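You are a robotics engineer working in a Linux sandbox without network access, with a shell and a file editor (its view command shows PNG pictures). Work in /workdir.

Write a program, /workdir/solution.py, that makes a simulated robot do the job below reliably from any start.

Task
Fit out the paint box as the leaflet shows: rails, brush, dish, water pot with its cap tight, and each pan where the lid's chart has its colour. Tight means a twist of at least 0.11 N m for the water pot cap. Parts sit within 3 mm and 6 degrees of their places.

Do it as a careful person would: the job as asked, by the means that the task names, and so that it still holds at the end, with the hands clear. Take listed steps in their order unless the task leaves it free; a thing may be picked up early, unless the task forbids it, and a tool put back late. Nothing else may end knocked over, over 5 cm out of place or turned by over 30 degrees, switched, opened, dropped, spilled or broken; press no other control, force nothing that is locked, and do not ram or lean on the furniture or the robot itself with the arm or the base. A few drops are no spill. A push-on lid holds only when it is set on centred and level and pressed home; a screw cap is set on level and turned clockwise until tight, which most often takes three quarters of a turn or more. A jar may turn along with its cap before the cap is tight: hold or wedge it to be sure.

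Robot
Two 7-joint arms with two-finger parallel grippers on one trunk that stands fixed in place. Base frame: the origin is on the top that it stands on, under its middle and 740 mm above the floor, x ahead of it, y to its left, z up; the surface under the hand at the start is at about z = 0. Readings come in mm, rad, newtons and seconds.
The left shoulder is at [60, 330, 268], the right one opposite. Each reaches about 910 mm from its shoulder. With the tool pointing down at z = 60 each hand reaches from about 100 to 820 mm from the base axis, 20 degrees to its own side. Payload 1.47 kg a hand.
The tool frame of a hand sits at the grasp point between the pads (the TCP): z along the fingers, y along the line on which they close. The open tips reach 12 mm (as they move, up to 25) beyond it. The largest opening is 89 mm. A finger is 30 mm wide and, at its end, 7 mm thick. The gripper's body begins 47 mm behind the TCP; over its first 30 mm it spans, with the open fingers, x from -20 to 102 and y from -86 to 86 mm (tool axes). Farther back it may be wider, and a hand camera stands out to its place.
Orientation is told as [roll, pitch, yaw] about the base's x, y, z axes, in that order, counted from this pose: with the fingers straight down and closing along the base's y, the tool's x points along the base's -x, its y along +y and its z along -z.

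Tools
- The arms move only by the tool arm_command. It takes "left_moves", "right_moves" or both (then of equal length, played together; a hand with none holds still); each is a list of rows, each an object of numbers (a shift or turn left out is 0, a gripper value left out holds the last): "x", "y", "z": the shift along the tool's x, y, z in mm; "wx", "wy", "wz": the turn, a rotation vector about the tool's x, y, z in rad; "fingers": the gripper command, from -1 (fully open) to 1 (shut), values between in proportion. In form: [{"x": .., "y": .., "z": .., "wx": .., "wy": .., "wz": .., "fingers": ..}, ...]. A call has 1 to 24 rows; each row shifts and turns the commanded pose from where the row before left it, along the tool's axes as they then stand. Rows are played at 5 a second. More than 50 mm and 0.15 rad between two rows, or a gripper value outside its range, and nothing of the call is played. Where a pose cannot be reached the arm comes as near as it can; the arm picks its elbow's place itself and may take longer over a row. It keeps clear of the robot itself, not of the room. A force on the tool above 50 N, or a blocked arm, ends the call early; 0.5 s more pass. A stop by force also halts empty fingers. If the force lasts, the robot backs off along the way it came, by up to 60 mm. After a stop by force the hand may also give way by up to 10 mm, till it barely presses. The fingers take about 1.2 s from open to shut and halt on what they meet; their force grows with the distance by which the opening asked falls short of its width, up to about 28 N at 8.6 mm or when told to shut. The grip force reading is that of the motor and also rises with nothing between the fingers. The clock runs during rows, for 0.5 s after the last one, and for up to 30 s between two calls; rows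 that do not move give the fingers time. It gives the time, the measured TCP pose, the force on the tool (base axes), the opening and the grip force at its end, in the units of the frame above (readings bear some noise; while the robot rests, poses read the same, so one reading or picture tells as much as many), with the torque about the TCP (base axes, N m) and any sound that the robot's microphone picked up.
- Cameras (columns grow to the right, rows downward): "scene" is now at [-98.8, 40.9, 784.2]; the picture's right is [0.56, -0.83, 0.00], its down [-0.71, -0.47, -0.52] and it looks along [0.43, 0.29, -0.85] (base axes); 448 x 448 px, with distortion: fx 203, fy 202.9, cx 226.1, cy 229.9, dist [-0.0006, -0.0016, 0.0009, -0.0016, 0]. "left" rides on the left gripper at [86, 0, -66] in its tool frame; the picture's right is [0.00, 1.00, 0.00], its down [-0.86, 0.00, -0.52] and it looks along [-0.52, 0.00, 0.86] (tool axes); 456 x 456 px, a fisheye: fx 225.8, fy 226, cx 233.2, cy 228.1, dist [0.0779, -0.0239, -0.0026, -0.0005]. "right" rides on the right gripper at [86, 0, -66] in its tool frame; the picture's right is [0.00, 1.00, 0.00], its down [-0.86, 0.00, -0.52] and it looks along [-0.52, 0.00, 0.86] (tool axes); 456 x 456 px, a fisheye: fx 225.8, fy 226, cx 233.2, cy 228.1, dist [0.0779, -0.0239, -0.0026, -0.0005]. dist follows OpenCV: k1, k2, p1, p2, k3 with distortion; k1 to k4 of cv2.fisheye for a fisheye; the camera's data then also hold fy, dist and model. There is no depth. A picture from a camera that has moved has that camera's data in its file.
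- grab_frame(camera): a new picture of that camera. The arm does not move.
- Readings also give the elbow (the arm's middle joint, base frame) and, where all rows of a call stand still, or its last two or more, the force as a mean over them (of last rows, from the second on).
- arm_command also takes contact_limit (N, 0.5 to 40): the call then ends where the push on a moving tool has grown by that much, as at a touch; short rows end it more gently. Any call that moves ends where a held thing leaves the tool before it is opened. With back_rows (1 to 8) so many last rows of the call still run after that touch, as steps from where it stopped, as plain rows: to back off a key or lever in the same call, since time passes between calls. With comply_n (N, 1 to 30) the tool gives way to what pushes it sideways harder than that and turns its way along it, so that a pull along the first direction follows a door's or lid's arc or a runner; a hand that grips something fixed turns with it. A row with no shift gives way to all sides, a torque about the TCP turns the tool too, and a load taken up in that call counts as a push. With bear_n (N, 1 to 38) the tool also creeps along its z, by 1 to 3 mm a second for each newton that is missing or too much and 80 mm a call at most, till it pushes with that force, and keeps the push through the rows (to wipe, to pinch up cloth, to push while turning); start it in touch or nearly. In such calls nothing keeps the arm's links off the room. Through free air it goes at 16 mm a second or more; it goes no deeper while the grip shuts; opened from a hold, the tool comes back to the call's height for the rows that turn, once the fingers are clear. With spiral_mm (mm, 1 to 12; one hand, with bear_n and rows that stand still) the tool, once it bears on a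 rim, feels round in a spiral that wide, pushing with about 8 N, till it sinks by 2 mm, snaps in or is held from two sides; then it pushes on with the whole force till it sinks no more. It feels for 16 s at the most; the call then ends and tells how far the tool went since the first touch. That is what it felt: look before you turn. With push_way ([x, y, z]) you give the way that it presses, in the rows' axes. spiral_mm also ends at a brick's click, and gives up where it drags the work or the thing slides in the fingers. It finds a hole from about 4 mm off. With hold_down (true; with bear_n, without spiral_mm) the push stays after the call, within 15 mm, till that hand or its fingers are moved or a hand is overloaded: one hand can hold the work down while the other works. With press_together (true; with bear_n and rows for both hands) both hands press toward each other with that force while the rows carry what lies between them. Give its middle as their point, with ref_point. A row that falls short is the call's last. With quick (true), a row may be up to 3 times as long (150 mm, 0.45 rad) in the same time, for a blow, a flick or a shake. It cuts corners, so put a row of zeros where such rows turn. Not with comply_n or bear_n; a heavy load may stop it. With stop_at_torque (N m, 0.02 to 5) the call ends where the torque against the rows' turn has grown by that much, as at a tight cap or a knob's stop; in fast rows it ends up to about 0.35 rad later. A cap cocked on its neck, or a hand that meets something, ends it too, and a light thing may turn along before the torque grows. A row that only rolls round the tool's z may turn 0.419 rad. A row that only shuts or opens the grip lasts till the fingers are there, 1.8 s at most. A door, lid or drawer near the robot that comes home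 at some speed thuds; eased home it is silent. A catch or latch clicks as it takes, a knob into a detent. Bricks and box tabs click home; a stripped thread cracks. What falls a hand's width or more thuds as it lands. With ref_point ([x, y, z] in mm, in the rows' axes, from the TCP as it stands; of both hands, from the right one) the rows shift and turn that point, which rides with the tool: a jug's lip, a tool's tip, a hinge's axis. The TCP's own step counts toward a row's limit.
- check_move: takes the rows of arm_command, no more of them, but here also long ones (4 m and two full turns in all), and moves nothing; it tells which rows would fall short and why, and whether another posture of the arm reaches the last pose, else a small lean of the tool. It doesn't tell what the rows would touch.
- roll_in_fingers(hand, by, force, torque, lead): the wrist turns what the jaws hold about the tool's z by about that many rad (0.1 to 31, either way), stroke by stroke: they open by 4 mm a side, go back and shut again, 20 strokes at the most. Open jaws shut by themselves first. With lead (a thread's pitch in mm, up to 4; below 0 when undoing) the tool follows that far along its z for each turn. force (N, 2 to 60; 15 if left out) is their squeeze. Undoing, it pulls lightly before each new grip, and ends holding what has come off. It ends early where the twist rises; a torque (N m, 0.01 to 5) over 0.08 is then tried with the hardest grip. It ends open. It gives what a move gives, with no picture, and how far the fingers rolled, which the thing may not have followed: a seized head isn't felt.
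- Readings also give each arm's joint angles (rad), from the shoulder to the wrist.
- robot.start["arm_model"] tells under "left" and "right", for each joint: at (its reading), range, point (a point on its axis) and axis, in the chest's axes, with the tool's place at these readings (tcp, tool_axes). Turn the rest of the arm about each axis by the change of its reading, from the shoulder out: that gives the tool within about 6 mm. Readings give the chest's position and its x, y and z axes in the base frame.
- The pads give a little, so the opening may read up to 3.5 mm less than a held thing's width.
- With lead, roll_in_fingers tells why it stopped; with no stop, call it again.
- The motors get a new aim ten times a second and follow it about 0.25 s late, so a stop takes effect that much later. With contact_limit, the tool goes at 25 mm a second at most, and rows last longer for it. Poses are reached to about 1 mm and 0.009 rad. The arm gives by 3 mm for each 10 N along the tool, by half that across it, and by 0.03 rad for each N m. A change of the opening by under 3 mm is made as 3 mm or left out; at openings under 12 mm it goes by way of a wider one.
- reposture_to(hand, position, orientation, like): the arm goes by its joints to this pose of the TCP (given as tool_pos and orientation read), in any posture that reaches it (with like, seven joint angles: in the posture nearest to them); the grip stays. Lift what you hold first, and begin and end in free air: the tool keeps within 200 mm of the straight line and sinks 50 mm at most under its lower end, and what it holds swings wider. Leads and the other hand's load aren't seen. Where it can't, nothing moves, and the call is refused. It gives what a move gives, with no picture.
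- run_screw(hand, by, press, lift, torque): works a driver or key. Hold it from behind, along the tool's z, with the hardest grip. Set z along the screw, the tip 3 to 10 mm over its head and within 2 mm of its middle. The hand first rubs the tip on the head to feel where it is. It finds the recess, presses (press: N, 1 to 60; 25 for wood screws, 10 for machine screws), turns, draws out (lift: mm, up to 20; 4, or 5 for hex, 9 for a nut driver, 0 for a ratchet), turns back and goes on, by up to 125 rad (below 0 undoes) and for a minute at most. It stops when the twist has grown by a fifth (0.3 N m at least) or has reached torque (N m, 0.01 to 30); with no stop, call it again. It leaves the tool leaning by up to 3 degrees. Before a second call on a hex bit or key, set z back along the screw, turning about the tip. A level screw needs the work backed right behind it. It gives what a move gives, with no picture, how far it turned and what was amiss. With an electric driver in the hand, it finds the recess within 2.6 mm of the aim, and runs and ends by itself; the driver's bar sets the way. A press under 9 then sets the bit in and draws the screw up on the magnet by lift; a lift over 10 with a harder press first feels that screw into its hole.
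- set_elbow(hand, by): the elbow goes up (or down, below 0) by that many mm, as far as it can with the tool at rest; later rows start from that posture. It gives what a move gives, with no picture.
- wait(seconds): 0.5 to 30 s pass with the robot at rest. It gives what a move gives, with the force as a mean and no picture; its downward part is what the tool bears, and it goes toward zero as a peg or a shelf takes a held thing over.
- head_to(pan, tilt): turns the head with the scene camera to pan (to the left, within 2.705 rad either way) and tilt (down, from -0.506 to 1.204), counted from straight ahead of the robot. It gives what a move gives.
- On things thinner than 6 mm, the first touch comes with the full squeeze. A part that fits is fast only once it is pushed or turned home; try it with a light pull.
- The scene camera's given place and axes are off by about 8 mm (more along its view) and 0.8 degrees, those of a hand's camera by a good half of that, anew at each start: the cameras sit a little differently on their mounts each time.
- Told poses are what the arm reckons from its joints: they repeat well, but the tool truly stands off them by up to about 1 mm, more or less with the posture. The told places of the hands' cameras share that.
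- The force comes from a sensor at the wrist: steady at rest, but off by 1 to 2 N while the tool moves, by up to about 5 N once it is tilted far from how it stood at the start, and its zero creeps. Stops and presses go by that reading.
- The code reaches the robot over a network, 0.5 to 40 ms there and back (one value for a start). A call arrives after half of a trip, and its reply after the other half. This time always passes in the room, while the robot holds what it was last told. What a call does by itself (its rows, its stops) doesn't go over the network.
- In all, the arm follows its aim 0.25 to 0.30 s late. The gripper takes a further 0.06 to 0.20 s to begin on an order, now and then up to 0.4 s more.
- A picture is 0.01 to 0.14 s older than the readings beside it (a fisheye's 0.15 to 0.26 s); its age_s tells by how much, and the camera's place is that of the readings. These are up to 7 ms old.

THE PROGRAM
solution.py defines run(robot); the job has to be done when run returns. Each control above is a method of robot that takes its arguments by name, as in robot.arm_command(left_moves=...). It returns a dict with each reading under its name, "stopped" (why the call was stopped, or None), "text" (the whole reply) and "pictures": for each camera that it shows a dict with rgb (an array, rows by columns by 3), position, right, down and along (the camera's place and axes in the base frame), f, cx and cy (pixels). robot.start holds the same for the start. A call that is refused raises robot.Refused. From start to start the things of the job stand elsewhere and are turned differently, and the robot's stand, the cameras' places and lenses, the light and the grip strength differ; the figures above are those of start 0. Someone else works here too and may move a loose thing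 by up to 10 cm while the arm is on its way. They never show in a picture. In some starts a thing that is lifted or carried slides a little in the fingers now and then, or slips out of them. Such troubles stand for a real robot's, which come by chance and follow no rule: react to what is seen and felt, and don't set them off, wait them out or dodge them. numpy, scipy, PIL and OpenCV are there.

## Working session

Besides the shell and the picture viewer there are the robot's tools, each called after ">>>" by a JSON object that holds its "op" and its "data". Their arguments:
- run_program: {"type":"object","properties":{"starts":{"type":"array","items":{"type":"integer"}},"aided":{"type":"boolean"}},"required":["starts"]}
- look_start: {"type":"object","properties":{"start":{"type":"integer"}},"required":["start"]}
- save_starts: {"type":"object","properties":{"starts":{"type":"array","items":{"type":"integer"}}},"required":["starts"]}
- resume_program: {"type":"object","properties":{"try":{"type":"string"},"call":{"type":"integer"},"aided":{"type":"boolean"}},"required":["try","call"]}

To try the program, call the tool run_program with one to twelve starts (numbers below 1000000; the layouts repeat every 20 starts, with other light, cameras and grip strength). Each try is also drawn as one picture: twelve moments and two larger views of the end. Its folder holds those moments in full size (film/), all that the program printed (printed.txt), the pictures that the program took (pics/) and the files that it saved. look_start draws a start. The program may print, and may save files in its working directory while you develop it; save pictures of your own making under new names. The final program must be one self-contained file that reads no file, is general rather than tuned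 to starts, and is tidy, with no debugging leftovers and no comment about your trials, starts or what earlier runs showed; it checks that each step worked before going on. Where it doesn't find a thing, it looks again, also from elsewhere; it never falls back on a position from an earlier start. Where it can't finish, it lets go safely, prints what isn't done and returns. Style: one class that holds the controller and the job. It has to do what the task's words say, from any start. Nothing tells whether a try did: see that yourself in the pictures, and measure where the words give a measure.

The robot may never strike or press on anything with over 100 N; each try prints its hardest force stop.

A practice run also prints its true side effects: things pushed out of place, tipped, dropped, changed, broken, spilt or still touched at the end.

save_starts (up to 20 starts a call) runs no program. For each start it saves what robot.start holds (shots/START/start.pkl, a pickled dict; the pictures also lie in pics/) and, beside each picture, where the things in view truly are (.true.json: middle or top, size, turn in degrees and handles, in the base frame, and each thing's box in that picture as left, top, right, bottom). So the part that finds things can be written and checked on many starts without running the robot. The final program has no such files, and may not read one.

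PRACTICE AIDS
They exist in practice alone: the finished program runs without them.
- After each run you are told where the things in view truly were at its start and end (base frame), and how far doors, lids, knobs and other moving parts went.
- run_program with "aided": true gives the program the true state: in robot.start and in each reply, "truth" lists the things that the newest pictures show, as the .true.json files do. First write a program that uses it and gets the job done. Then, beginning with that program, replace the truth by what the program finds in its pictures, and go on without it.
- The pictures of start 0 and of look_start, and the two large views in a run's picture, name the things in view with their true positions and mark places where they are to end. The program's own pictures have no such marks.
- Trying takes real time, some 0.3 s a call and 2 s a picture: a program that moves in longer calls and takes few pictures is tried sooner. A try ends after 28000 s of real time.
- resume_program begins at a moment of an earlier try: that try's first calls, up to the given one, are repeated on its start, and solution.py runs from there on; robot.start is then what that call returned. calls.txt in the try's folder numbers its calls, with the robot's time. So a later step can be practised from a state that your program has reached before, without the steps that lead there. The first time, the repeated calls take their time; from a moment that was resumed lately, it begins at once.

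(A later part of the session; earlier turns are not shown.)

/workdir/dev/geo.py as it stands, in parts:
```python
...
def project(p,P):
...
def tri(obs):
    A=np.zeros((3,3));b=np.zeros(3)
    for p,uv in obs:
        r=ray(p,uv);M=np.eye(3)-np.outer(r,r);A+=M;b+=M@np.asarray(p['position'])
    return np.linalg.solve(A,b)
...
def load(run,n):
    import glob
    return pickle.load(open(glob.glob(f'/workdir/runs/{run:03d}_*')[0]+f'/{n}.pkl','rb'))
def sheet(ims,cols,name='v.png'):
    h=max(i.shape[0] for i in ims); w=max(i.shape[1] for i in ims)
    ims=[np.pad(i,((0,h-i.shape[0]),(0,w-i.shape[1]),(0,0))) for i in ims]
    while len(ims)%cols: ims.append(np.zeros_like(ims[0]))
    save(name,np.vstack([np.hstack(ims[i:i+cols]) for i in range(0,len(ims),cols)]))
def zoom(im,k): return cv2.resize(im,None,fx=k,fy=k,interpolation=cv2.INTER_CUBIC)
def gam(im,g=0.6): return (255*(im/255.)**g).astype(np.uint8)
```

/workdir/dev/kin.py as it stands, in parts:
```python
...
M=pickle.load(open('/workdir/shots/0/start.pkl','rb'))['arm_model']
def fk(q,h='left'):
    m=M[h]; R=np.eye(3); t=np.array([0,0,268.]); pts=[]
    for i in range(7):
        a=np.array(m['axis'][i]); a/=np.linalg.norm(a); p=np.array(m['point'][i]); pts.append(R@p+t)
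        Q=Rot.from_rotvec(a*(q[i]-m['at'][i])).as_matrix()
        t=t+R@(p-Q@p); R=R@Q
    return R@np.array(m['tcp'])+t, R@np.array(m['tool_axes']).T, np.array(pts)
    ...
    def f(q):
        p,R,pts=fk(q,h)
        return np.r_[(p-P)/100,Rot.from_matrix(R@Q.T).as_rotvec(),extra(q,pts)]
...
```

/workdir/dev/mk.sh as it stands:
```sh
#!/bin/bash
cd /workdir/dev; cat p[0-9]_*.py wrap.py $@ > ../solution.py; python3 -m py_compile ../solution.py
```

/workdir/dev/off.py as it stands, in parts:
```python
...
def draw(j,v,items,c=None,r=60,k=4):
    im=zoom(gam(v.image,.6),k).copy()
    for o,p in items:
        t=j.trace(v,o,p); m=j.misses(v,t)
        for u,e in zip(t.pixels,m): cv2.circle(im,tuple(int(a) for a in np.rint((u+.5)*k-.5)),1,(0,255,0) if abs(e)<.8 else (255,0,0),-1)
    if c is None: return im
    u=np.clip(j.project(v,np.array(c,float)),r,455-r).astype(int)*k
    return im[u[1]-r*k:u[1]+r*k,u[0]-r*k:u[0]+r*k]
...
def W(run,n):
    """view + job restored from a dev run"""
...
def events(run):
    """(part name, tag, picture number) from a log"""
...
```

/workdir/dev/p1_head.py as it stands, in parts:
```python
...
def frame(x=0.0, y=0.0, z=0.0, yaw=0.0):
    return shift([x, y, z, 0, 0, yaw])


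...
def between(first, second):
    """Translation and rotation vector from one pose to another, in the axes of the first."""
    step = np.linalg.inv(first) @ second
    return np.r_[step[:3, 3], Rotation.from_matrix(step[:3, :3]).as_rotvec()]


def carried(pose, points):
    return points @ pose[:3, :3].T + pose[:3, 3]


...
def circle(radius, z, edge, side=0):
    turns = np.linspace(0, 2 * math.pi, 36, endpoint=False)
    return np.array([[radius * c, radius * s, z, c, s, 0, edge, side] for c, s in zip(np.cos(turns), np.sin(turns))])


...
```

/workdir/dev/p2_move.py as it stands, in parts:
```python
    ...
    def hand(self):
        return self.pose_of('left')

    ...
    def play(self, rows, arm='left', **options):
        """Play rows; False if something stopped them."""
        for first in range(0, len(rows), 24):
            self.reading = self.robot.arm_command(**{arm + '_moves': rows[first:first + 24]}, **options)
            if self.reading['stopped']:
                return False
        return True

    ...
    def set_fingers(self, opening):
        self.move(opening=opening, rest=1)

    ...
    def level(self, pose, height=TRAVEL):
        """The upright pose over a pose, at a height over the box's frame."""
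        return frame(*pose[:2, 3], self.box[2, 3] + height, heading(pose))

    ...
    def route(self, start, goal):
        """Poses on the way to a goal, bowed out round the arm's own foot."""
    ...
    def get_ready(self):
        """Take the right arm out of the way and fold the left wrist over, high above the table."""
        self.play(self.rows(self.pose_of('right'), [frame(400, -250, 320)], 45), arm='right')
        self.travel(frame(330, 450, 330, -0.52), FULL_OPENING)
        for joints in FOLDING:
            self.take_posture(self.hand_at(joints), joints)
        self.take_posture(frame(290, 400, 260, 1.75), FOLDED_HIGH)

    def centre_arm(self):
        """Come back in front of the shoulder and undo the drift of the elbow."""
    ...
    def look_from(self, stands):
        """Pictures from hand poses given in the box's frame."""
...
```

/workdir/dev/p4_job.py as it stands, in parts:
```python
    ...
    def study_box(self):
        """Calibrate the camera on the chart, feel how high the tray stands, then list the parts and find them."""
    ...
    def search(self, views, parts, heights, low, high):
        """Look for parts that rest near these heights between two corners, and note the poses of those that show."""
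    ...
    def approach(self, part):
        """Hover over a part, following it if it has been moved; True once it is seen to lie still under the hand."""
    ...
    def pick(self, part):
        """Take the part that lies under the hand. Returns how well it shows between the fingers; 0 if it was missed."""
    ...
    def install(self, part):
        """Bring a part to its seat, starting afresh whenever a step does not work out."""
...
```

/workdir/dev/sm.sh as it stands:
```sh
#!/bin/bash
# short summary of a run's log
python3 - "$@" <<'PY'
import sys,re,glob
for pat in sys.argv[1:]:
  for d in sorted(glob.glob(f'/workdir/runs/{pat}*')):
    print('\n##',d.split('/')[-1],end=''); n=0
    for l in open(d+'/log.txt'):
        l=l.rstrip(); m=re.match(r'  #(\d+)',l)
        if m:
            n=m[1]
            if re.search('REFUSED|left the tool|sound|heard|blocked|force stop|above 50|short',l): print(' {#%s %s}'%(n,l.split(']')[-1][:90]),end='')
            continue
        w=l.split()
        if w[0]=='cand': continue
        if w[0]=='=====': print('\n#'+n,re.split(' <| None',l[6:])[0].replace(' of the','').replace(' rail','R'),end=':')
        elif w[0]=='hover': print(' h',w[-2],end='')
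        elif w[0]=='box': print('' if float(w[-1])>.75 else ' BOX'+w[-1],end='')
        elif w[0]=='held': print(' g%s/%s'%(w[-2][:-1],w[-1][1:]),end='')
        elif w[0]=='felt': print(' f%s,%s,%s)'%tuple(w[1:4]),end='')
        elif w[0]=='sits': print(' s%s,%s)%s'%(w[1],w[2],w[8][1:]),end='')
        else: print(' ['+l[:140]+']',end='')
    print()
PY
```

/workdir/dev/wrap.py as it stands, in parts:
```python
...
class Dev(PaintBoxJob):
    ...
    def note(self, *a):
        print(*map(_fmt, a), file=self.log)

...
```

>>> {"op": "run_program", "data": {"starts": [0], "aided": true}}

```text
start 0: the program ran to its end; ended at 24 s after 17 calls; force stops 0; side effects: none; picture: runs/017_start0/film.png
truly, at the start (base frame, mm): pan rail middle [328.0, 630.0, 16.0], turned -90.0 degrees; pan rail middle [328.0, 150.0, 16.0], turned -90.0 degrees; yellow paint pan middle [255.0, 590.0, 15.0], turned -90.0 degrees; orange paint pan middle [190.0, 100.0, 15.0], turned -90.0 degrees; red paint pan middle [190.0, 620.0, 15.0], turned -90.0 degrees; pink paint pan middle [255.0, 130.0, 15.0], turned -90.0 degrees; purple paint pan middle [190.0, 220.0, 15.0], turned -90.0 degrees; blue paint pan middle [255.0, 650.0, 15.0], turned -90.0 degrees; teal paint pan middle [190.0, 160.0, 15.0], turned -90.0 degrees; green paint pan middle [190.0, 560.0, 15.0], turned -90.0 degrees; brown paint pan middle [255.0, 190.0, 15.0], turned -90.0 degrees; black paint pan middle [190.0, 680.0, 15.0], turned -90.0 degrees; red travel brush middle [400.0, 630.0, 23.0], turned -90.0 degrees; square mixing dish middle [405.0, 75.0, 17.0], turned -90.0 degrees; square water pot middle [405.0, 200.0, 24.0], turned -90.0 degrees; water pot cap middle [405.0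, 140.0, 14.0], turned -90.0 degrees
truly, at the end (base frame, mm): pan rail middle [328.0, 630.0, 16.0], turned -90.0 degrees; pan rail middle [328.0, 150.0, 16.0], turned -90.0 degrees; yellow paint pan middle [255.0, 590.0, 15.0], turned -90.0 degrees; orange paint pan middle [190.0, 100.0, 15.0], turned -90.0 degrees; red paint pan middle [190.0, 620.0, 15.0], turned -90.0 degrees; pink paint pan middle [255.0, 130.0, 15.0], turned -90.0 degrees; purple paint pan middle [190.0, 220.0, 15.0], turned -90.0 degrees; blue paint pan middle [255.0, 650.0, 15.0], turned -90.0 degrees; teal paint pan middle [190.0, 160.0, 15.0], turned -90.0 degrees; green paint pan middle [190.0, 560.0, 15.0], turned -90.0 degrees; brown paint pan middle [255.0, 190.0, 15.0], turned -90.0 degrees; black paint pan middle [190.0, 680.0, 15.0], turned -90.0 degrees; red travel brush middle [400.0, 630.0, 23.0], turned -90.0 degrees; square mixing dish middle [405.0, 75.0, 17.0], turned -90.0 degrees; square water pot middle [405.0, 200.0, 24.0], turned -90.0 degrees; water pot cap middle [405.0, 140.0, 14.0], turned -90.0 degrees
<frozen runpy>:88: UserWarning: Gimbal lock detected. Setting third angle to zero since it is not possible to uniquely determine all angles.
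```

```bash
cd /workdir/dev; cat > /tmp/a.py <<'EOF'
from off import *
import geo
ims=[]
for k in range(3):
    p=geo.load(17,f'f{k}'); H=p['hand']
    a,z=np.meshgrid(np.arange(-60,60,.25),np.arange(50,-35,-.25))
    P=carried(H,np.dstack([0*a,a,z]) if k<2 else np.dstack([a,0*a+18*np.sign(H[2,1]),z]))
    uv=geo.project(p,P).astype(np.float32); im=gam(cv2.remap(p['rgb'],uv[...,0],uv[...,1],cv2.INTER_CUBIC),.55).copy()
    for g in range(-60,61,10): 
        for h in range(-30,51,10): cv2.circle(im,((g+60)*4,(50-h)*4),1+(g==0 or h==0),(255,0,0),-1)
    ims.append(im); print(p['op'],carried(np.linalg.inv(H),np.array(p['position'])))
sheet(ims,3)
EOF
python3 - < /tmp/a.py
```

```text
29.5 [137.   -26.05 -39.59]
55.6 [137.1  -26.05 -39.69]
29.5 [ -27.3  -137.74  -39.58]
```

View /workdir/pics/v.png

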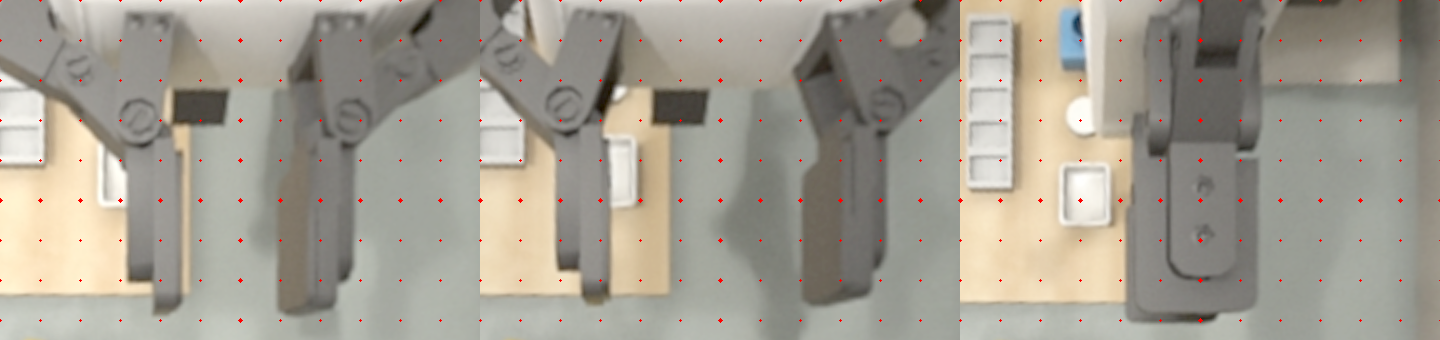

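```bash
cd /workdir/dev; cat >> p2_move.py <<'EOF'

    def look_round(self, pose):
        """Close pictures of a spot from four sides."""
        x, y = between(self.box, pose)[:2]
        lane = np.clip(y + 45, -45, 0)
        return self.look_from([(x + along, lane - across, 100, 0)
                               for along, across in ((0, 100), (0, 0), (120, 0), (120, 100))])
EOF
cat > x_drops.py <<'EOF'


def drop(j, part, x, y, yaw=0):
    """Let a part fall at (x, y) of the box's frame while moving on at carrying speed."""
    for _ in range(3):
        if j.approach(part) and j.pick(part):
            break
    else:
        return
    at = j.level(j.box @ frame(x, y, 0, yaw) @ np.linalg.inv(part.held))
    d = at[:3, 3] - j.hand[:3, 3]
    rows = j.rows(j.hand, j.route(j.hand, frame(*12 * d / np.linalg.norm(d)) @ at), 45)
    j.set_fingers(j.opening - 1.5)
    rows[-1] = dict(rows[-1], fingers=-1)
    j.play(rows + [{}] * 3)
    part.held = part.pose = None
    return at


def run(robot):
    j = Dev(robot)
    j.get_ready(); j.study_box()
    P = j.parts
    names = ['rail', 'rail', 'brush'] + 'purple pink red orange yellow black brown green teal blue'.split() + ['dish', 'water pot', 'cap']
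    if abs(sum(robot.start['left_tool_pos']) - KEY) < 1:
        for p in P[:5]:
            j.install(p)
        plan = [(5, 106, -30, 0), (6, -113, -35, 0), (7, 62, -14, 0), (8, 38, 12, 0), (9, -40, 20, 0), (10, 113, 25, 0), (11, -8, -48, 0), (12, 80, -66, 0),
                (13, -106, 20, 0), (14, -75, -66, 0), (15, -58, -20, 0)]
    else:
        plan = [(3, -107, -20, 0), (0, 130, -50, .1), (1, -60, 22, 0), (2, 60, -110, 0), (4, -205, -25, 0), (5, 108, 40, 0), (6, -114, -60, 0), (7, 62, 3, 0), (8, 15, -45, .5),
                (10, 112, 5, 0), (11, -40, -66, 0), (12, 5, 6, 0), (13, -205, -165, 0), (15, -108, -120, 0)]
    for k, x, y, yaw in plan:
        j.note('=====', P[k].name)
        try:
            at = drop(j, P[k], x, y, yaw)
        except RuntimeError as e:
            j.note('TROUBLE', e); continue
        if at is None: continue
        j.centre_arm(); j.look_from([(x + 50, -50, 150, 0)])
        ts = sorted([t for t in j.robot.truth if (names[k] + ' paint' in t['name'] or t['name'].endswith(names[k]))], key=lambda t: np.linalg.norm(at[:2, 3] - t['centre'][:2]))
        if ts:
            j.look_round(frame(*ts[0]['centre']))
            j.note('DROPPED', k, ts[0])
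EOF
python3 - <<'EOF'
import pickle
for s in (5,6): print(sum(pickle.load(open(f'/workdir/shots/{s}/start.pkl','rb'))['left_tool_pos']))
k=sum(pickle.load(open(f'/workdir/shots/5/start.pkl','rb'))['left_tool_pos'])
open('x_drops.py','a').write(f'KEY={k}\n')
EOF
./mk.sh x_drops.py
```

```text
1066.5
1155.2
```

>>> {"op": "run_program", "data": {"starts": [5,6], "aided": true}}

```text
start 5: the program ran to its end; ended at 506 s after 412 calls; force stops 0; side effects: none; picture: runs/018_start5/film.png
truly, at the start (base frame, mm): pan rail middle [328.0, 630.0, 16.0], turned -90.0 degrees; pan rail middle [328.0, 150.0, 16.0], turned -90.0 degrees; yellow paint pan middle [255.0, 590.0, 15.0], turned -90.0 degrees; orange paint pan middle [190.0, 100.0, 15.0], turned -90.0 degrees; red paint pan middle [190.0, 620.0, 15.0], turned -90.0 degrees; pink paint pan middle [255.0, 130.0, 15.0], turned -90.0 degrees; purple paint pan middle [190.0, 220.0, 15.0], turned -90.0 degrees; blue paint pan middle [255.0, 650.0, 15.0], turned -90.0 degrees; teal paint pan middle [190.0, 160.0, 15.0], turned -90.0 degrees; green paint pan middle [190.0, 560.0, 15.0], turned -90.0 degrees; brown paint pan middle [255.0, 190.0, 15.0], turned -90.0 degrees; black paint pan middle [190.0, 680.0, 15.0], turned -90.0 degrees; red travel brush middle [400.0, 630.0, 23.0], turned -90.0 degrees; square mixing dish middle [405.0, 75.0, 17.0], turned -90.0 degrees; square water pot middle [405.0, 200.0, 24.0], turned -90.0 degrees; water pot cap middle [405.0, 140.0, 14.0], turned -90.0 degrees
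truly, at the end (base frame, mm): pan rail middle [258.0, 425.0, 20.0], turned -90.0 degrees; pan rail middle [198.0, 424.0, 20.0], turned -90.0 degrees; yellow paint pan middle [252.0, 589.0, 15.0], turned -79.0 degrees; orange paint pan middle [190.0, 100.0, 15.0], turned -87.0 degrees; red paint pan middle [190.0, 620.0, 15.0], turned -96.0 degrees; pink paint pan middle [258.0, 398.0, 29.0], turned -90.0 degrees; purple paint pan middle [258.0, 371.0, 29.0], turned -90.0 degrees; blue paint pan middle [256.0, 651.0, 15.0], turned -97.0 degrees; teal paint pan middle [190.0, 160.0, 15.0], turned -90.0 degrees; green paint pan middle [189.0, 574.0, 15.0], turned -81.0 degrees; brown paint pan middle [258.0, 190.0, 15.0], turned -101.0 degrees; black paint pan middle [199.0, 449.0, 33.0], turned -91.0 degrees; red travel brush middle [228.0, 424.0, 33.0], turned -90.0 degrees; square mixing dish middle [211.0, 263.0, 28.0], turned -90.0 degrees; square water pot middle [406.0, 187.0, 24.0], turned -85.0 degrees; water pot cap middle [404.0, 139.0, 14.0], turned -90.0 degrees

start 6: the program ran to its end; ended at 446 s after 382 calls; force stops 0; side effects: none; picture: runs/018_start6/film.png
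truly, at the start (base frame, mm): pan rail middle [328.0, 630.0, 16.0], turned -90.0 degrees; pan rail middle [328.0, 150.0, 16.0], turned -90.0 degrees; yellow paint pan middle [255.0, 590.0, 15.0], turned -90.0 degrees; orange paint pan middle [190.0, 100.0, 15.0], turned -90.0 degrees; red paint pan middle [190.0, 620.0, 15.0], turned -90.0 degrees; pink paint pan middle [255.0, 130.0, 15.0], turned -90.0 degrees; purple paint pan middle [190.0, 220.0, 15.0], turned -90.0 degrees; blue paint pan middle [255.0, 650.0, 15.0], turned -90.0 degrees; teal paint pan middle [190.0, 160.0, 15.0], turned -90.0 degrees; green paint pan middle [190.0, 560.0, 15.0], turned -90.0 degrees; brown paint pan middle [255.0, 190.0, 15.0], turned -90.0 degrees; black paint pan middle [190.0, 680.0, 15.0], turned -90.0 degrees; red travel brush middle [400.0, 630.0, 23.0], turned -90.0 degrees; square mixing dish middle [405.0, 75.0, 17.0], turned -90.0 degrees; square water pot middle [405.0, 200.0, 24.0], turned -90.0 degrees; water pot cap middle [405.0, 140.0, 14.0], turned -90.0 degrees
truly, at the end (base frame, mm): pan rail middle [288.0, 527.0, 31.0], turned -111.0 degrees; pan rail middle [215.0, 323.0, 33.0], turned -88.0 degrees; yellow paint pan middle [255.0, 590.0, 15.0], turned -90.0 degrees; orange paint pan middle [311.0, 261.0, 15.0], turned -94.0 degrees; red paint pan middle [188.0, 513.0, 15.0], turned -83.0 degrees; pink paint pan middle [248.0, 137.0, 15.0], turned -142.0 degrees; purple paint pan middle [262.0, 269.0, 15.0], turned -91.0 degrees; blue paint pan middle [228.0, 410.0, 25.0], turned -90.0 degrees; teal paint pan middle [264.0, 351.0, 25.0], turned -89.0 degrees; green paint pan middle [223.0, 532.0, 15.0], turned 179.0 degrees; brown paint pan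 middle [255.0, 190.0, 15.0], turned -91.0 degrees; black paint pan middle [266.0, 405.0, 23.0], turned -55.0 degrees; red travel brush middle [342.0, 462.0, 35.0], turned -90.0 degrees; square mixing dish middle [373.0, 171.0, 17.0], turned -48.0 degrees; square water pot middle [409.0, 205.0, 24.0], turned -92.0 degrees; water pot cap middle [409.0, 122.0, 14.0], turned -111.0 degrees
```

```bash
cd /workdir/dev; ./sm.sh 018 | sed "s/'size': \[[^]]*\], //; s/'name': //; s/'centre': //; s/, 'foot.*//" | cut -c1-330
```

```text
## 018_start5 [fix [-1.87 2.16 2.11 -7.24 -1.85 -5.10 -0.13 -0.99 -0.14 -0.32] <227.8 391.1 12.9 89.9> [233.68 217.91 195.48] [0.70 0.60 0.44]]
#31 backR: h 0.94 g0.2/.92 g-0.1/.90 f(0.4,-0.4,-0.2) s(0.8,-0.4).96
#51 frontR: h 0.81 g-0.1/.91 g0.4/.87 f(-0.5,-0.6,0.1) s(-0.7,-0.1).94
#72 brush: h 0.78 g-0.3/.86 g0.0/.88 f(-0.1,-0.4,-0.0) s(0.0,-0.7).68
#91 pan 1 backR: h 0.94 g0.0/.77 g-0.3/.65 f(0.9,-0.5,-0.6) s(0.8,-0.4).96
#110 pan 2 backR: h 0.80 g-0.0/.70 g-0.2/.57 f(1.5,-1.5,-0.8) s(1.0,0.2).82
#136 pan 3 backR: h 1.00 g0.2/.95 {#156  the left forearm leant on something, up to 67 N hardest press of base, trunk or arm so fa} {#158  the left wrist leant on something, up to 36 N hardest press of base, trunk or arm so far:} [DROPPED 5 {'red paint pan', [190.0, 620.0, 15.0], 'yaw': -96.0, 'tilt': 0
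#159 pan 4 backR: h 0.96 g-0.6/.84 [DROPPED 6 {'orange paint pan', [190.0, 100.0, 15.0], 'yaw': -87.0, 'tilt': 0
#182 pan 5 backR: h 0.76 g-0.5/.77 [DROPPED 7 {'yellow paint pan', [252.0, 589.0, 15.0], 'yaw': -79.0, 'tilt': 0
#206 pan 1 frontR: {#208   #208 check "left hand would fall short: row 2, 3, 4 (row 2: the arm would meet the robot} h 0.93 g-0.0/.96 [DROPPED 8 {'black paint pan', [199.0, 449.0, 33.0], 'yaw': -91.0, 'tilt': 21
#230 pan 2 frontR: h 0.89 g-0.5/.82 [DROPPED 9 {'brown paint pan', [258.0, 190.0, 15.0], 'yaw': -101.0, 'tilt': 0
#253 pan 3 frontR: h 0.98 g0.0/.92 [DROPPED 10 {'green paint pan', [189.0, 574.0, 15.0], 'yaw': -81.0, 'tilt': 0
#278 pan 4 frontR: h 0.97 g-0.3/.97 [DROPPED 11 {'teal paint pan', [190.0, 160.0, 15.0], 'yaw': -90.0, 'tilt': 0
#301 pan 5 frontR: h 0.98 g0.4/.82 {#321  the left forearm leant on something, up to 77 N hardest press of base, trunk or arm so fa} {#323  the left forearm leant on something, up to 42 N hardest press of base, trunk or arm so fa} [DROPPED 12 {'blue paint pan', [256.0, 651.0, 15.0], 'yaw': -97.0, 'tilt': 0
#324 dish: h 0.72 h 0.85 g-1.0/.43 [DROPPED 13 {'square mixing dish', [211.0, 263.0, 28.0], 'yaw': -90.0, 'tilt': 32
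#351 water pot: h 0.79 g-0.6/.66 [DROPPED 14 {'square water pot', [406.0, 187.0, 24.0], 'yaw': -85.0, 'tilt': 0
#374 cap: h 0.87 h 0.81 h 0.85 g0.4/.68 [DROPPED 15 {'water pot cap', [404.0, 139.0, 14.0], 'yaw': -90.0, 'tilt': 0

## 018_start6 [fix [-0.18 -4.40 0.93 -3.14 -5.27 2.96 -0.26 -1.31 -0.25 -0.24] <228.4 389.8 13.0 89.8> [222.66 211.96 194.73] [0.71 0.63 0.45]]
#31 pan 1 backR: h 0.99 g0.0/.00 [DROPPED 3 {'purple paint pan', [262.0, 269.0, 15.0], 'yaw': -91.0, 'tilt': 0
#55 backR: h 0.97 g0.4/.95 [DROPPED 0 {'pan rail', [285.0, 527.0, 31.0], 'yaw': -107.0, 'tilt': 13
#78 frontR: h 0.85 g-0.0/.94 {#90  left hand out of reach, approached as far as the arm can: row 7 (row 7: the arm would mee} [DROPPED 1 {'pan rail', [215.0, 323.0, 33.0], 'yaw': -88.0, 'tilt': 6
#102 brush: h 0.82 g0.0/.83 [DROPPED 2 {'red travel brush', [342.0, 462.0, 35.0], 'yaw': -90.0, 'tilt': 9
#125 pan 2 backR: h 0.88 g-0.4/.70 [DROPPED 4 {'pink paint pan', [248.0, 137.0, 15.0], 'yaw': -142.0, 'tilt': 0
#148 pan 3 backR: h 1.00 g0.3/.92 [DROPPED 5 {'red paint pan', [188.0, 513.0, 15.0], 'yaw': -83.0, 'tilt': 0
#172 pan 4 backR: h 0.96 g-0.4/.86 [DROPPED 6 {'orange paint pan', [311.0, 261.0, 15.0], 'yaw': -94.0, 'tilt': 180
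#195 pan 5 backR: h 0.76 h 0.79 h 0.68 h 0.96 h 0.82
#232 pan 1 frontR: h 0.99 g0.1/.81 [DROPPED 8 {'black paint pan', [266.0, 405.0, 23.0], 'yaw': -55.0, 'tilt': 13
#255 pan 3 frontR: h 0.95 g0.2/.00 [DROPPED 10 {'green paint pan', [223.0, 532.0, 15.0], 'yaw': 179.0, 'tilt': 180
#279 pan 4 frontR: h 0.98 g-0.7/.75 [DROPPED 11 {'teal paint pan', [264.0, 351.0, 25.0], 'yaw': -89.0, 'tilt': 180
#302 pan 5 frontR: h 1.00 g-0.4/.98 [DROPPED 12 {'blue paint pan', [228.0, 410.0, 25.0], 'yaw': -90.0, 'tilt': 0
#326 dish: h 0.72 h 0.85 g-0.3/.46 [DROPPED 13 {'square mixing dish', [373.0, 171.0, 17.0], 'yaw': -48.0, 'tilt': 0
#353 cap: h 0.09 h 0.89 g-0.6/.67 [DROPPED 15 {'water pot cap', [409.0, 122.0, 14.0], 'yaw': -111.0, 'tilt': 0
```

```bash
cd /workdir/dev; cat ../runs/018_start5/printed.txt | tail -3; grep -E '^  #(15[2-8]|31[5-9]|32[0-3]|20[1-5]|27[3-7]|30) ' ../runs/018_start5/log.txt | grep -v look | sed 's/ F\[[^]]*\] T\[[^]]*\]//' | cut -c1-330; cat kin.py | head -60; grep -c leant ../runs/01[356]*/log.txt ../runs/018*/log.txt
```

```text
  #30 57.7  left_moves=14 [301.00 681.40 198.80] [0.00 -0.00 1.57] op88.80 q[-0.11 0.82 -1.42 1.70 -2.31 -1.37 -0.10] 
  #152 222.7  left_moves=5 [328.00 619.60 112.30] [0.00 0.00 1.57] op88.30 q[-0.03 0.63 -1.10 1.94 -2.47 -1.00 0.12] 
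  #154 224.4  left_moves=5 [228.00 619.80 113.00] [0.00 0.00 1.57] op88.30 q[-0.06 0.44 -1.23 2.18 -2.60 -0.89 -0.05] 
  #156 226.8  left_moves=6 [227.50 712.80 113.20] [0.01 0.01 1.57] op88.30 q[-0.44 0.69 -1.05 1.82 -2.46 -1.06 -0.19] the left forearm leant on something, up to 67 N hardest press of base, trunk or arm so far: 63 N stops so far: 1 stopped in row 6 (left hand): the arm was blocked (forearm on something outside); the commanded pos
  #158 228.5  left_moves=6 [323.20 736.30 112.90] [0.00 -0.00 1.57] op88.30 q[-0.44 0.89 -1.00 1.48 -2.37 -1.20 0.02] the left wrist leant on something, up to 36 N hardest press of base, trunk or arm so far: 63 N stops so far: 2 stopped in row 6 (left hand): the arm was blocked; the commanded pose is now the measured one
  #201 275.5  left_moves=5 [227.70 588.80 113.20] [0.00 0.00 1.57] op88.30 q[0.14 0.38 -1.35 2.28 -2.64 -0.84 0.03] hardest press of base, trunk or arm so far: 63 N stops so far: 2
  #203 277.3  left_moves=6 [227.40 709.40 113.10] [0.00 0.00 1.57] op88.30 q[-0.41 0.68 -1.07 1.85 -2.45 -1.04 -0.20] hardest press of base, trunk or arm so far: 63 N stops so far: 2
  #205 279.0  left_moves=5 [328.00 708.80 112.40] [0.00 0.00 1.57] op88.30 q[-0.34 0.83 -1.03 1.60 -2.38 -1.16 0.03] hardest press of base, trunk or arm so far: 63 N stops so far: 2
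  #273 353.9  left_moves=5 [228.00 573.30 112.70] [0.01 0.00 1.57] op88.80 q[0.23 0.33 -1.39 2.31 -2.69 -0.83 0.10] hardest press of base, trunk or arm so far: 63 N stops so far: 2
  #275 355.8  left_moves=6 [227.00 694.50 112.70] [-0.00 0.00 1.57] op88.80 q[-0.37 0.63 -1.08 1.91 -2.48 -1.01 -0.18] hardest press of base, trunk or arm so far: 63 N stops so far: 2
  #277 357.5  left_moves=5 [328.30 694.10 113.70] [-0.00 0.00 1.57] op88.80 q[-0.29 0.79 -1.03 1.66 -2.40 -1.13 0.04] hardest press of base, trunk or arm so far: 63 N stops so far: 2
  #315 401.1  left_moves=8 [277.80 521.20 162.20] [-0.00 0.01 1.57] op88.80 q[0.78 0.32 -1.71 2.27 -2.75 -0.96 0.39] hardest press of base, trunk or arm so far: 63 N stops so far: 2
  #317 403.2  left_moves=7 [328.30 651.10 112.60] [0.00 -0.00 1.57] op88.80 q[-0.13 0.71 -1.09 1.83 -2.43 -1.06 0.07] hardest press of base, trunk or arm so far: 63 N stops so far: 2
  #319 404.8  left_moves=5 [227.50 650.80 112.40] [-0.00 -0.00 1.56] op88.80 q[-0.19 0.53 -1.18 2.08 -2.52 -0.94 -0.14] hardest press of base, trunk or arm so far: 63 N stops so far: 2
  #321 407.1  left_moves=6 [227.70 712.70 113.20] [0.00 0.01 1.56] op88.80 q[-0.43 0.70 -1.07 1.82 -2.44 -1.06 -0.21] the left forearm leant on something, up to 77 N hardest press of base, trunk or arm so far: 69 N stops so far: 3 stopped in row 5 (left hand): the arm was blocked (forearm on something outside); the commanded pos
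  #323 408.2  left_moves=6 [255.20 726.70 114.10] [0.00 0.01 1.57] op88.80 q[-0.45 0.78 -1.04 1.70 -2.41 -1.13 -0.14] the left forearm leant on something, up to 42 N hardest press of base, trunk or arm so far: 69 N stops so far: 4 stopped in row 3 (left hand): the arm was blocked (forearm on something outside); the commanded pos
import numpy as np, pickle
from scipy.spatial.transform import Rotation as Rot
from scipy.optimize import least_squares
M=pickle.load(open('/workdir/shots/0/start.pkl','rb'))['arm_model']
def fk(q,h='left'):
    m=M[h]; R=np.eye(3); t=np.array([0,0,268.]); pts=[]
    for i in range(7):
        a=np.array(m['axis'][i]); a/=np.linalg.norm(a); p=np.array(m['point'][i]); pts.append(R@p+t)
        Q=Rot.from_rotvec(a*(q[i]-m['at'][i])).as_matrix()
        t=t+R@(p-Q@p); R=R@Q
    return R@np.array(m['tcp'])+t, R@np.array(m['tool_axes']).T, np.array(pts)
def ik(P,Q,q0,extra,h='left'):
    def f(q):
        p,R,pts=fk(q,h)
        return np.r_[(p-P)/100,Rot.from_matrix(R@Q.T).as_rotvec(),extra(q,pts)]
    r=least_squares(f,q0); return r.x,np.abs(r.fun).max()
def swivel(pts):
    s,e,w=pts[0],pts[3],pts[5]; u=(w-s)/np.linalg.norm(w-s); side=np.cross([0,0,1],u); side/=np.linalg.norm(side); up=np.cross(u,side)
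    return np.arctan2((e-s)@side,(e-s)@up)
def posture(P,Q,sw=0.5):
    az=np.arctan2(P[1]-330,P[0]-60); yaw=np.arctan2(-Q[1,0],-Q[0,0])
    q7=(yaw-az+.7+np.pi)%(2*np.pi)-np.pi
    return ik(np.array(P,float),Q,[-az-1.5,.5,1.6,2.4,2.5,-.9,q7],lambda q,pts:[swivel(pts)-sw])
def other(q): return np.array([q[0]+np.pi,-q[1],q[2]-np.pi,*q[3:]])
def posture(P,Q,sw=0.5):
    az=np.arctan2(P[1]-330,P[0]-60); yaw=np.arctan2(-Q[1,0],-Q[0,0])
    q7=(yaw-az-.7+np.pi)%(2*np.pi)-np.pi
    return ik(np.array(P,float),Q,[-az+1.5,.5,-1.6,2.4,-2.5,-.9,q7],lambda q,pts:[swivel(pts)+sw])
WAY=np.array([[.9,-.1,-1.1,1.9,-.1,1.25,1.5],[2.3,.6,-2.6,2.3,.3,1.3,1],[2.3,.85,-2.6,2.75,-1.2,.2,.8]])
../runs/013_start0/log.txt:0
../runs/015_start21/log.txt:0
../runs/015_start22/log.txt:0
../runs/016_start23/log.txt:0
../runs/016_start24/log.txt:0
../runs/018_start5/log.txt:5
../runs/018_start6/log.txt:0
```

```bash
cd /workdir/dev; cat > /tmp/a.py <<'EOF'
from kin import *
np.set_printoptions(precision=2,suppress=True,linewidth=200)
print(M['left']['range'])
for q in ([-0.44,0.69,-1.05,1.82,-2.46,-1.06,-0.19],[-0.44,0.89,-1.00,1.48,-2.37,-1.20,0.02],[-0.45,0.78,-1.04,1.70,-2.41,-1.13,-0.14],[1.58,0.5,-1.87,2.55,-2.49,-0.86,0.78]):
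    p,R,pts=fk(q); print(p.round(),pts[[3,4,5,6]].round().tolist())
import re
for run in ('016_start23','016_start24'):
    A=[]
    for l in open(f'/workdir/runs/{run}/log.txt'):
        m=re.search(r'#(\d+).* q\[([^]]*)\]',l)
        if m and int(m[1])>6:
            p,R,pts=fk([float(a) for a in m[2].split()]); A.append(np.r_[int(m[1]),p,pts[5],pts[3]])
    A=np.array(A).round()
    for c in (4,5,7,8): print(run,c,A[A[:,c].argmax()],A[A[:,c].argmin()])
    print(A[A[:,6].argmin()],A[A[:,9].argmin()])
# walls per start, from the scene pictures
import cv2,glob,geo
ims=[cv2.imread(f'/workdir/shots/{s}/pics/'+f.split('/')[-1])[...,::-1] for s in range(8) for f in glob.glob(f'/workdir/shots/{s}/pics/*scene.png')]
geo.sheet([cv2.resize(i,(340,340)) for i in ims],4)
EOF
python3 - < /tmp/a.py
```

```text
[[-3.05433, 3.05433], [-2.02458, 2.05949], [-3.05433, 3.05433], [-0.05236, 3.15905], [-3.05433, 3.05433], [-1.65806, 3.10669], [-3.05433, 3.05433]]
[227. 712. 113.] [[228.0, 459.0, 477.0], [214.0, 790.0, 359.0], [214.0, 790.0, 359.0], [228.0, 714.0, 263.0]]
[320. 738. 111.] [[263.0, 475.0, 430.0], [322.0, 813.0, 358.0], [322.0, 813.0, 358.0], [321.0, 737.0, 261.0]]
[255. 724. 111.] [[243.0, 469.0, 458.0], [246.0, 805.0, 356.0], [246.0, 805.0, 356.0], [256.0, 728.0, 261.0]]
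[302. 328. 110.] [[109.0, 203.0, 533.0], [355.0, 382.0, 357.0], [355.0, 382.0, 357.0], [302.0, 328.0, 260.0]]
016_start23 4 [333. 406.  76.  83. 479.  99. 330. 132.  57. 362.] [232. 191. 633.  42. 151. 698. 289. 247. 421. 481.]
016_start23 5 [ 30. 302. 678. 197. 296. 756. 443. 274. 406. 460.] [327. 404.  73.  87. 474.  99. 334. 126.  57. 366.]
016_start23 7 [ 78. 399. 634.  42. 412. 709. 289. 305. 402. 420.] [156. 192.  99.  85. 266. 113. 332. -67. 125. 442.]
016_start23 8 [197. 189. 680.  41. 164. 752. 288. 218. 464. 482.] [330. 403.  73.  40. 475. 101. 286. 132.  52. 345.]
[ 21. 258. 420.  37. 285. 493. 284. 163. 293. 545.] [330. 403.  73.  40. 475. 101. 286. 132.  52. 345.]
016_start24 4 [316. 406.  75.  65. 477. 100. 311. 132.  55. 355.] [213. 189. 679.  42. 162. 750. 289. 216. 463. 484.]
016_start24 5 [ 30. 303. 679. 196. 296. 754. 444. 273. 404. 462.] [320. 402.  76.  83. 476.  98. 329. 129.  56. 362.]
016_start24 7 [ 77. 402. 636.  41. 412. 709. 289. 305. 402. 420.] [156. 188. 101.  84. 262. 116. 331. -72. 126. 441.]
016_start24 8 [213. 189. 679.  42. 162. 750. 289. 216. 463. 484.] [384. 405.  75.  42. 475. 103. 289. 132.  50. 340.]
[ 21. 254. 420.  37. 285. 493. 283. 161. 295. 546.] [384. 405.  75.  42. 475. 103. 289. 132.  50. 340.]
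```

View /workdir/pics/v.png

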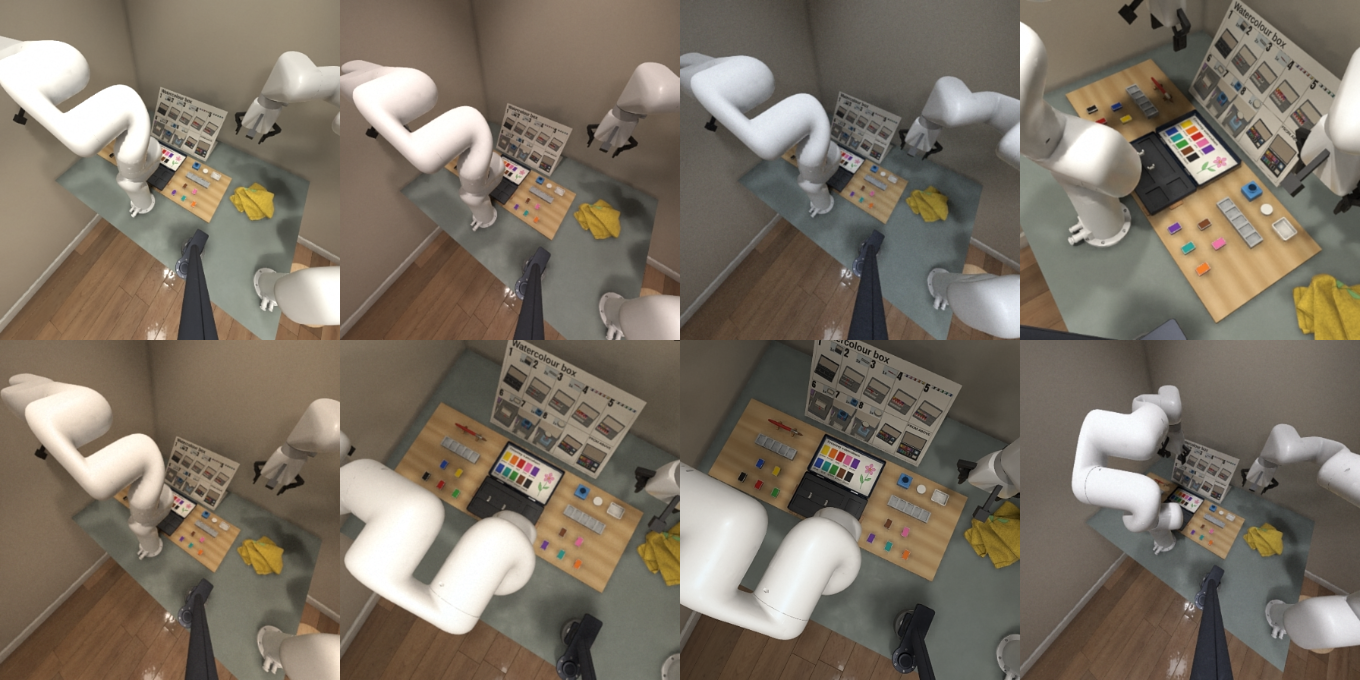

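```bash
cd /workdir/dev; cat > /tmp/a.py <<'EOF'
import geo,pickle,numpy as np
P={s:pickle.load(open(f'/workdir/shots/{s}/start.pkl','rb'))['pictures']['scene'] for s in range(8)}
def o(s,u,v):
    k=P[s]['rgb'].shape; return P[s],((u-340*(s%4))*k[1]/340,(v-340*(s//4))*k[0]/340)
print('top right',geo.tri([o(0,227,112),o(1,574,117),o(5,644,394),o(6,963,379),o(4,239,449),o(7,1239,442)]))
print('top left',geo.tri([o(0,161,87),o(1,507,104),o(4,177,436),o(3,1214,0)]))
print('foot right',geo.tri([o(0,209,162),o(1,557,167),o(3,1278,199),o(5,606,478),o(6,920,469),o(4,223,491)]))
print('foot left',geo.tri([o(3,1183,99),o(5,491,423),o(6,806,416)]))
EOF
python3 - < /tmp/a.py
cat > /tmp/a.py <<'EOF'
from off import *
ims=[]
for run in ('018_start6','018_start5'):
  L=[l for l in open(f'/workdir/runs/{run}/log.txt') if l.startswith('DROPPED')]
  E=[e for e in events(run) if e[1]=='DROPPED']
  for l,(part,tag,n) in zip(L,E):
    t=eval(l[l.index('{'):])
    if t['tilt'] and 'rail' not in t['name'] and 'brush' not in t['name']:
        for m in (n-6,n-4,n-2,n):
            j,v=W(run,m); ims.append(draw(j,v,[],c=t['centre'],r=45,k=2))
sheet([zoom(i,1.1) for i in ims],8)
EOF
python3 - < /tmp/a.py
```

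```text
top right [570.50166205 189.99689574 362.98685885]
top left [452.11194571 458.80236675 395.38537752]
foot right [420.75327491 151.13269691 163.8483022 ]
foot left [466.69442118 596.71200335   5.87760227]
```

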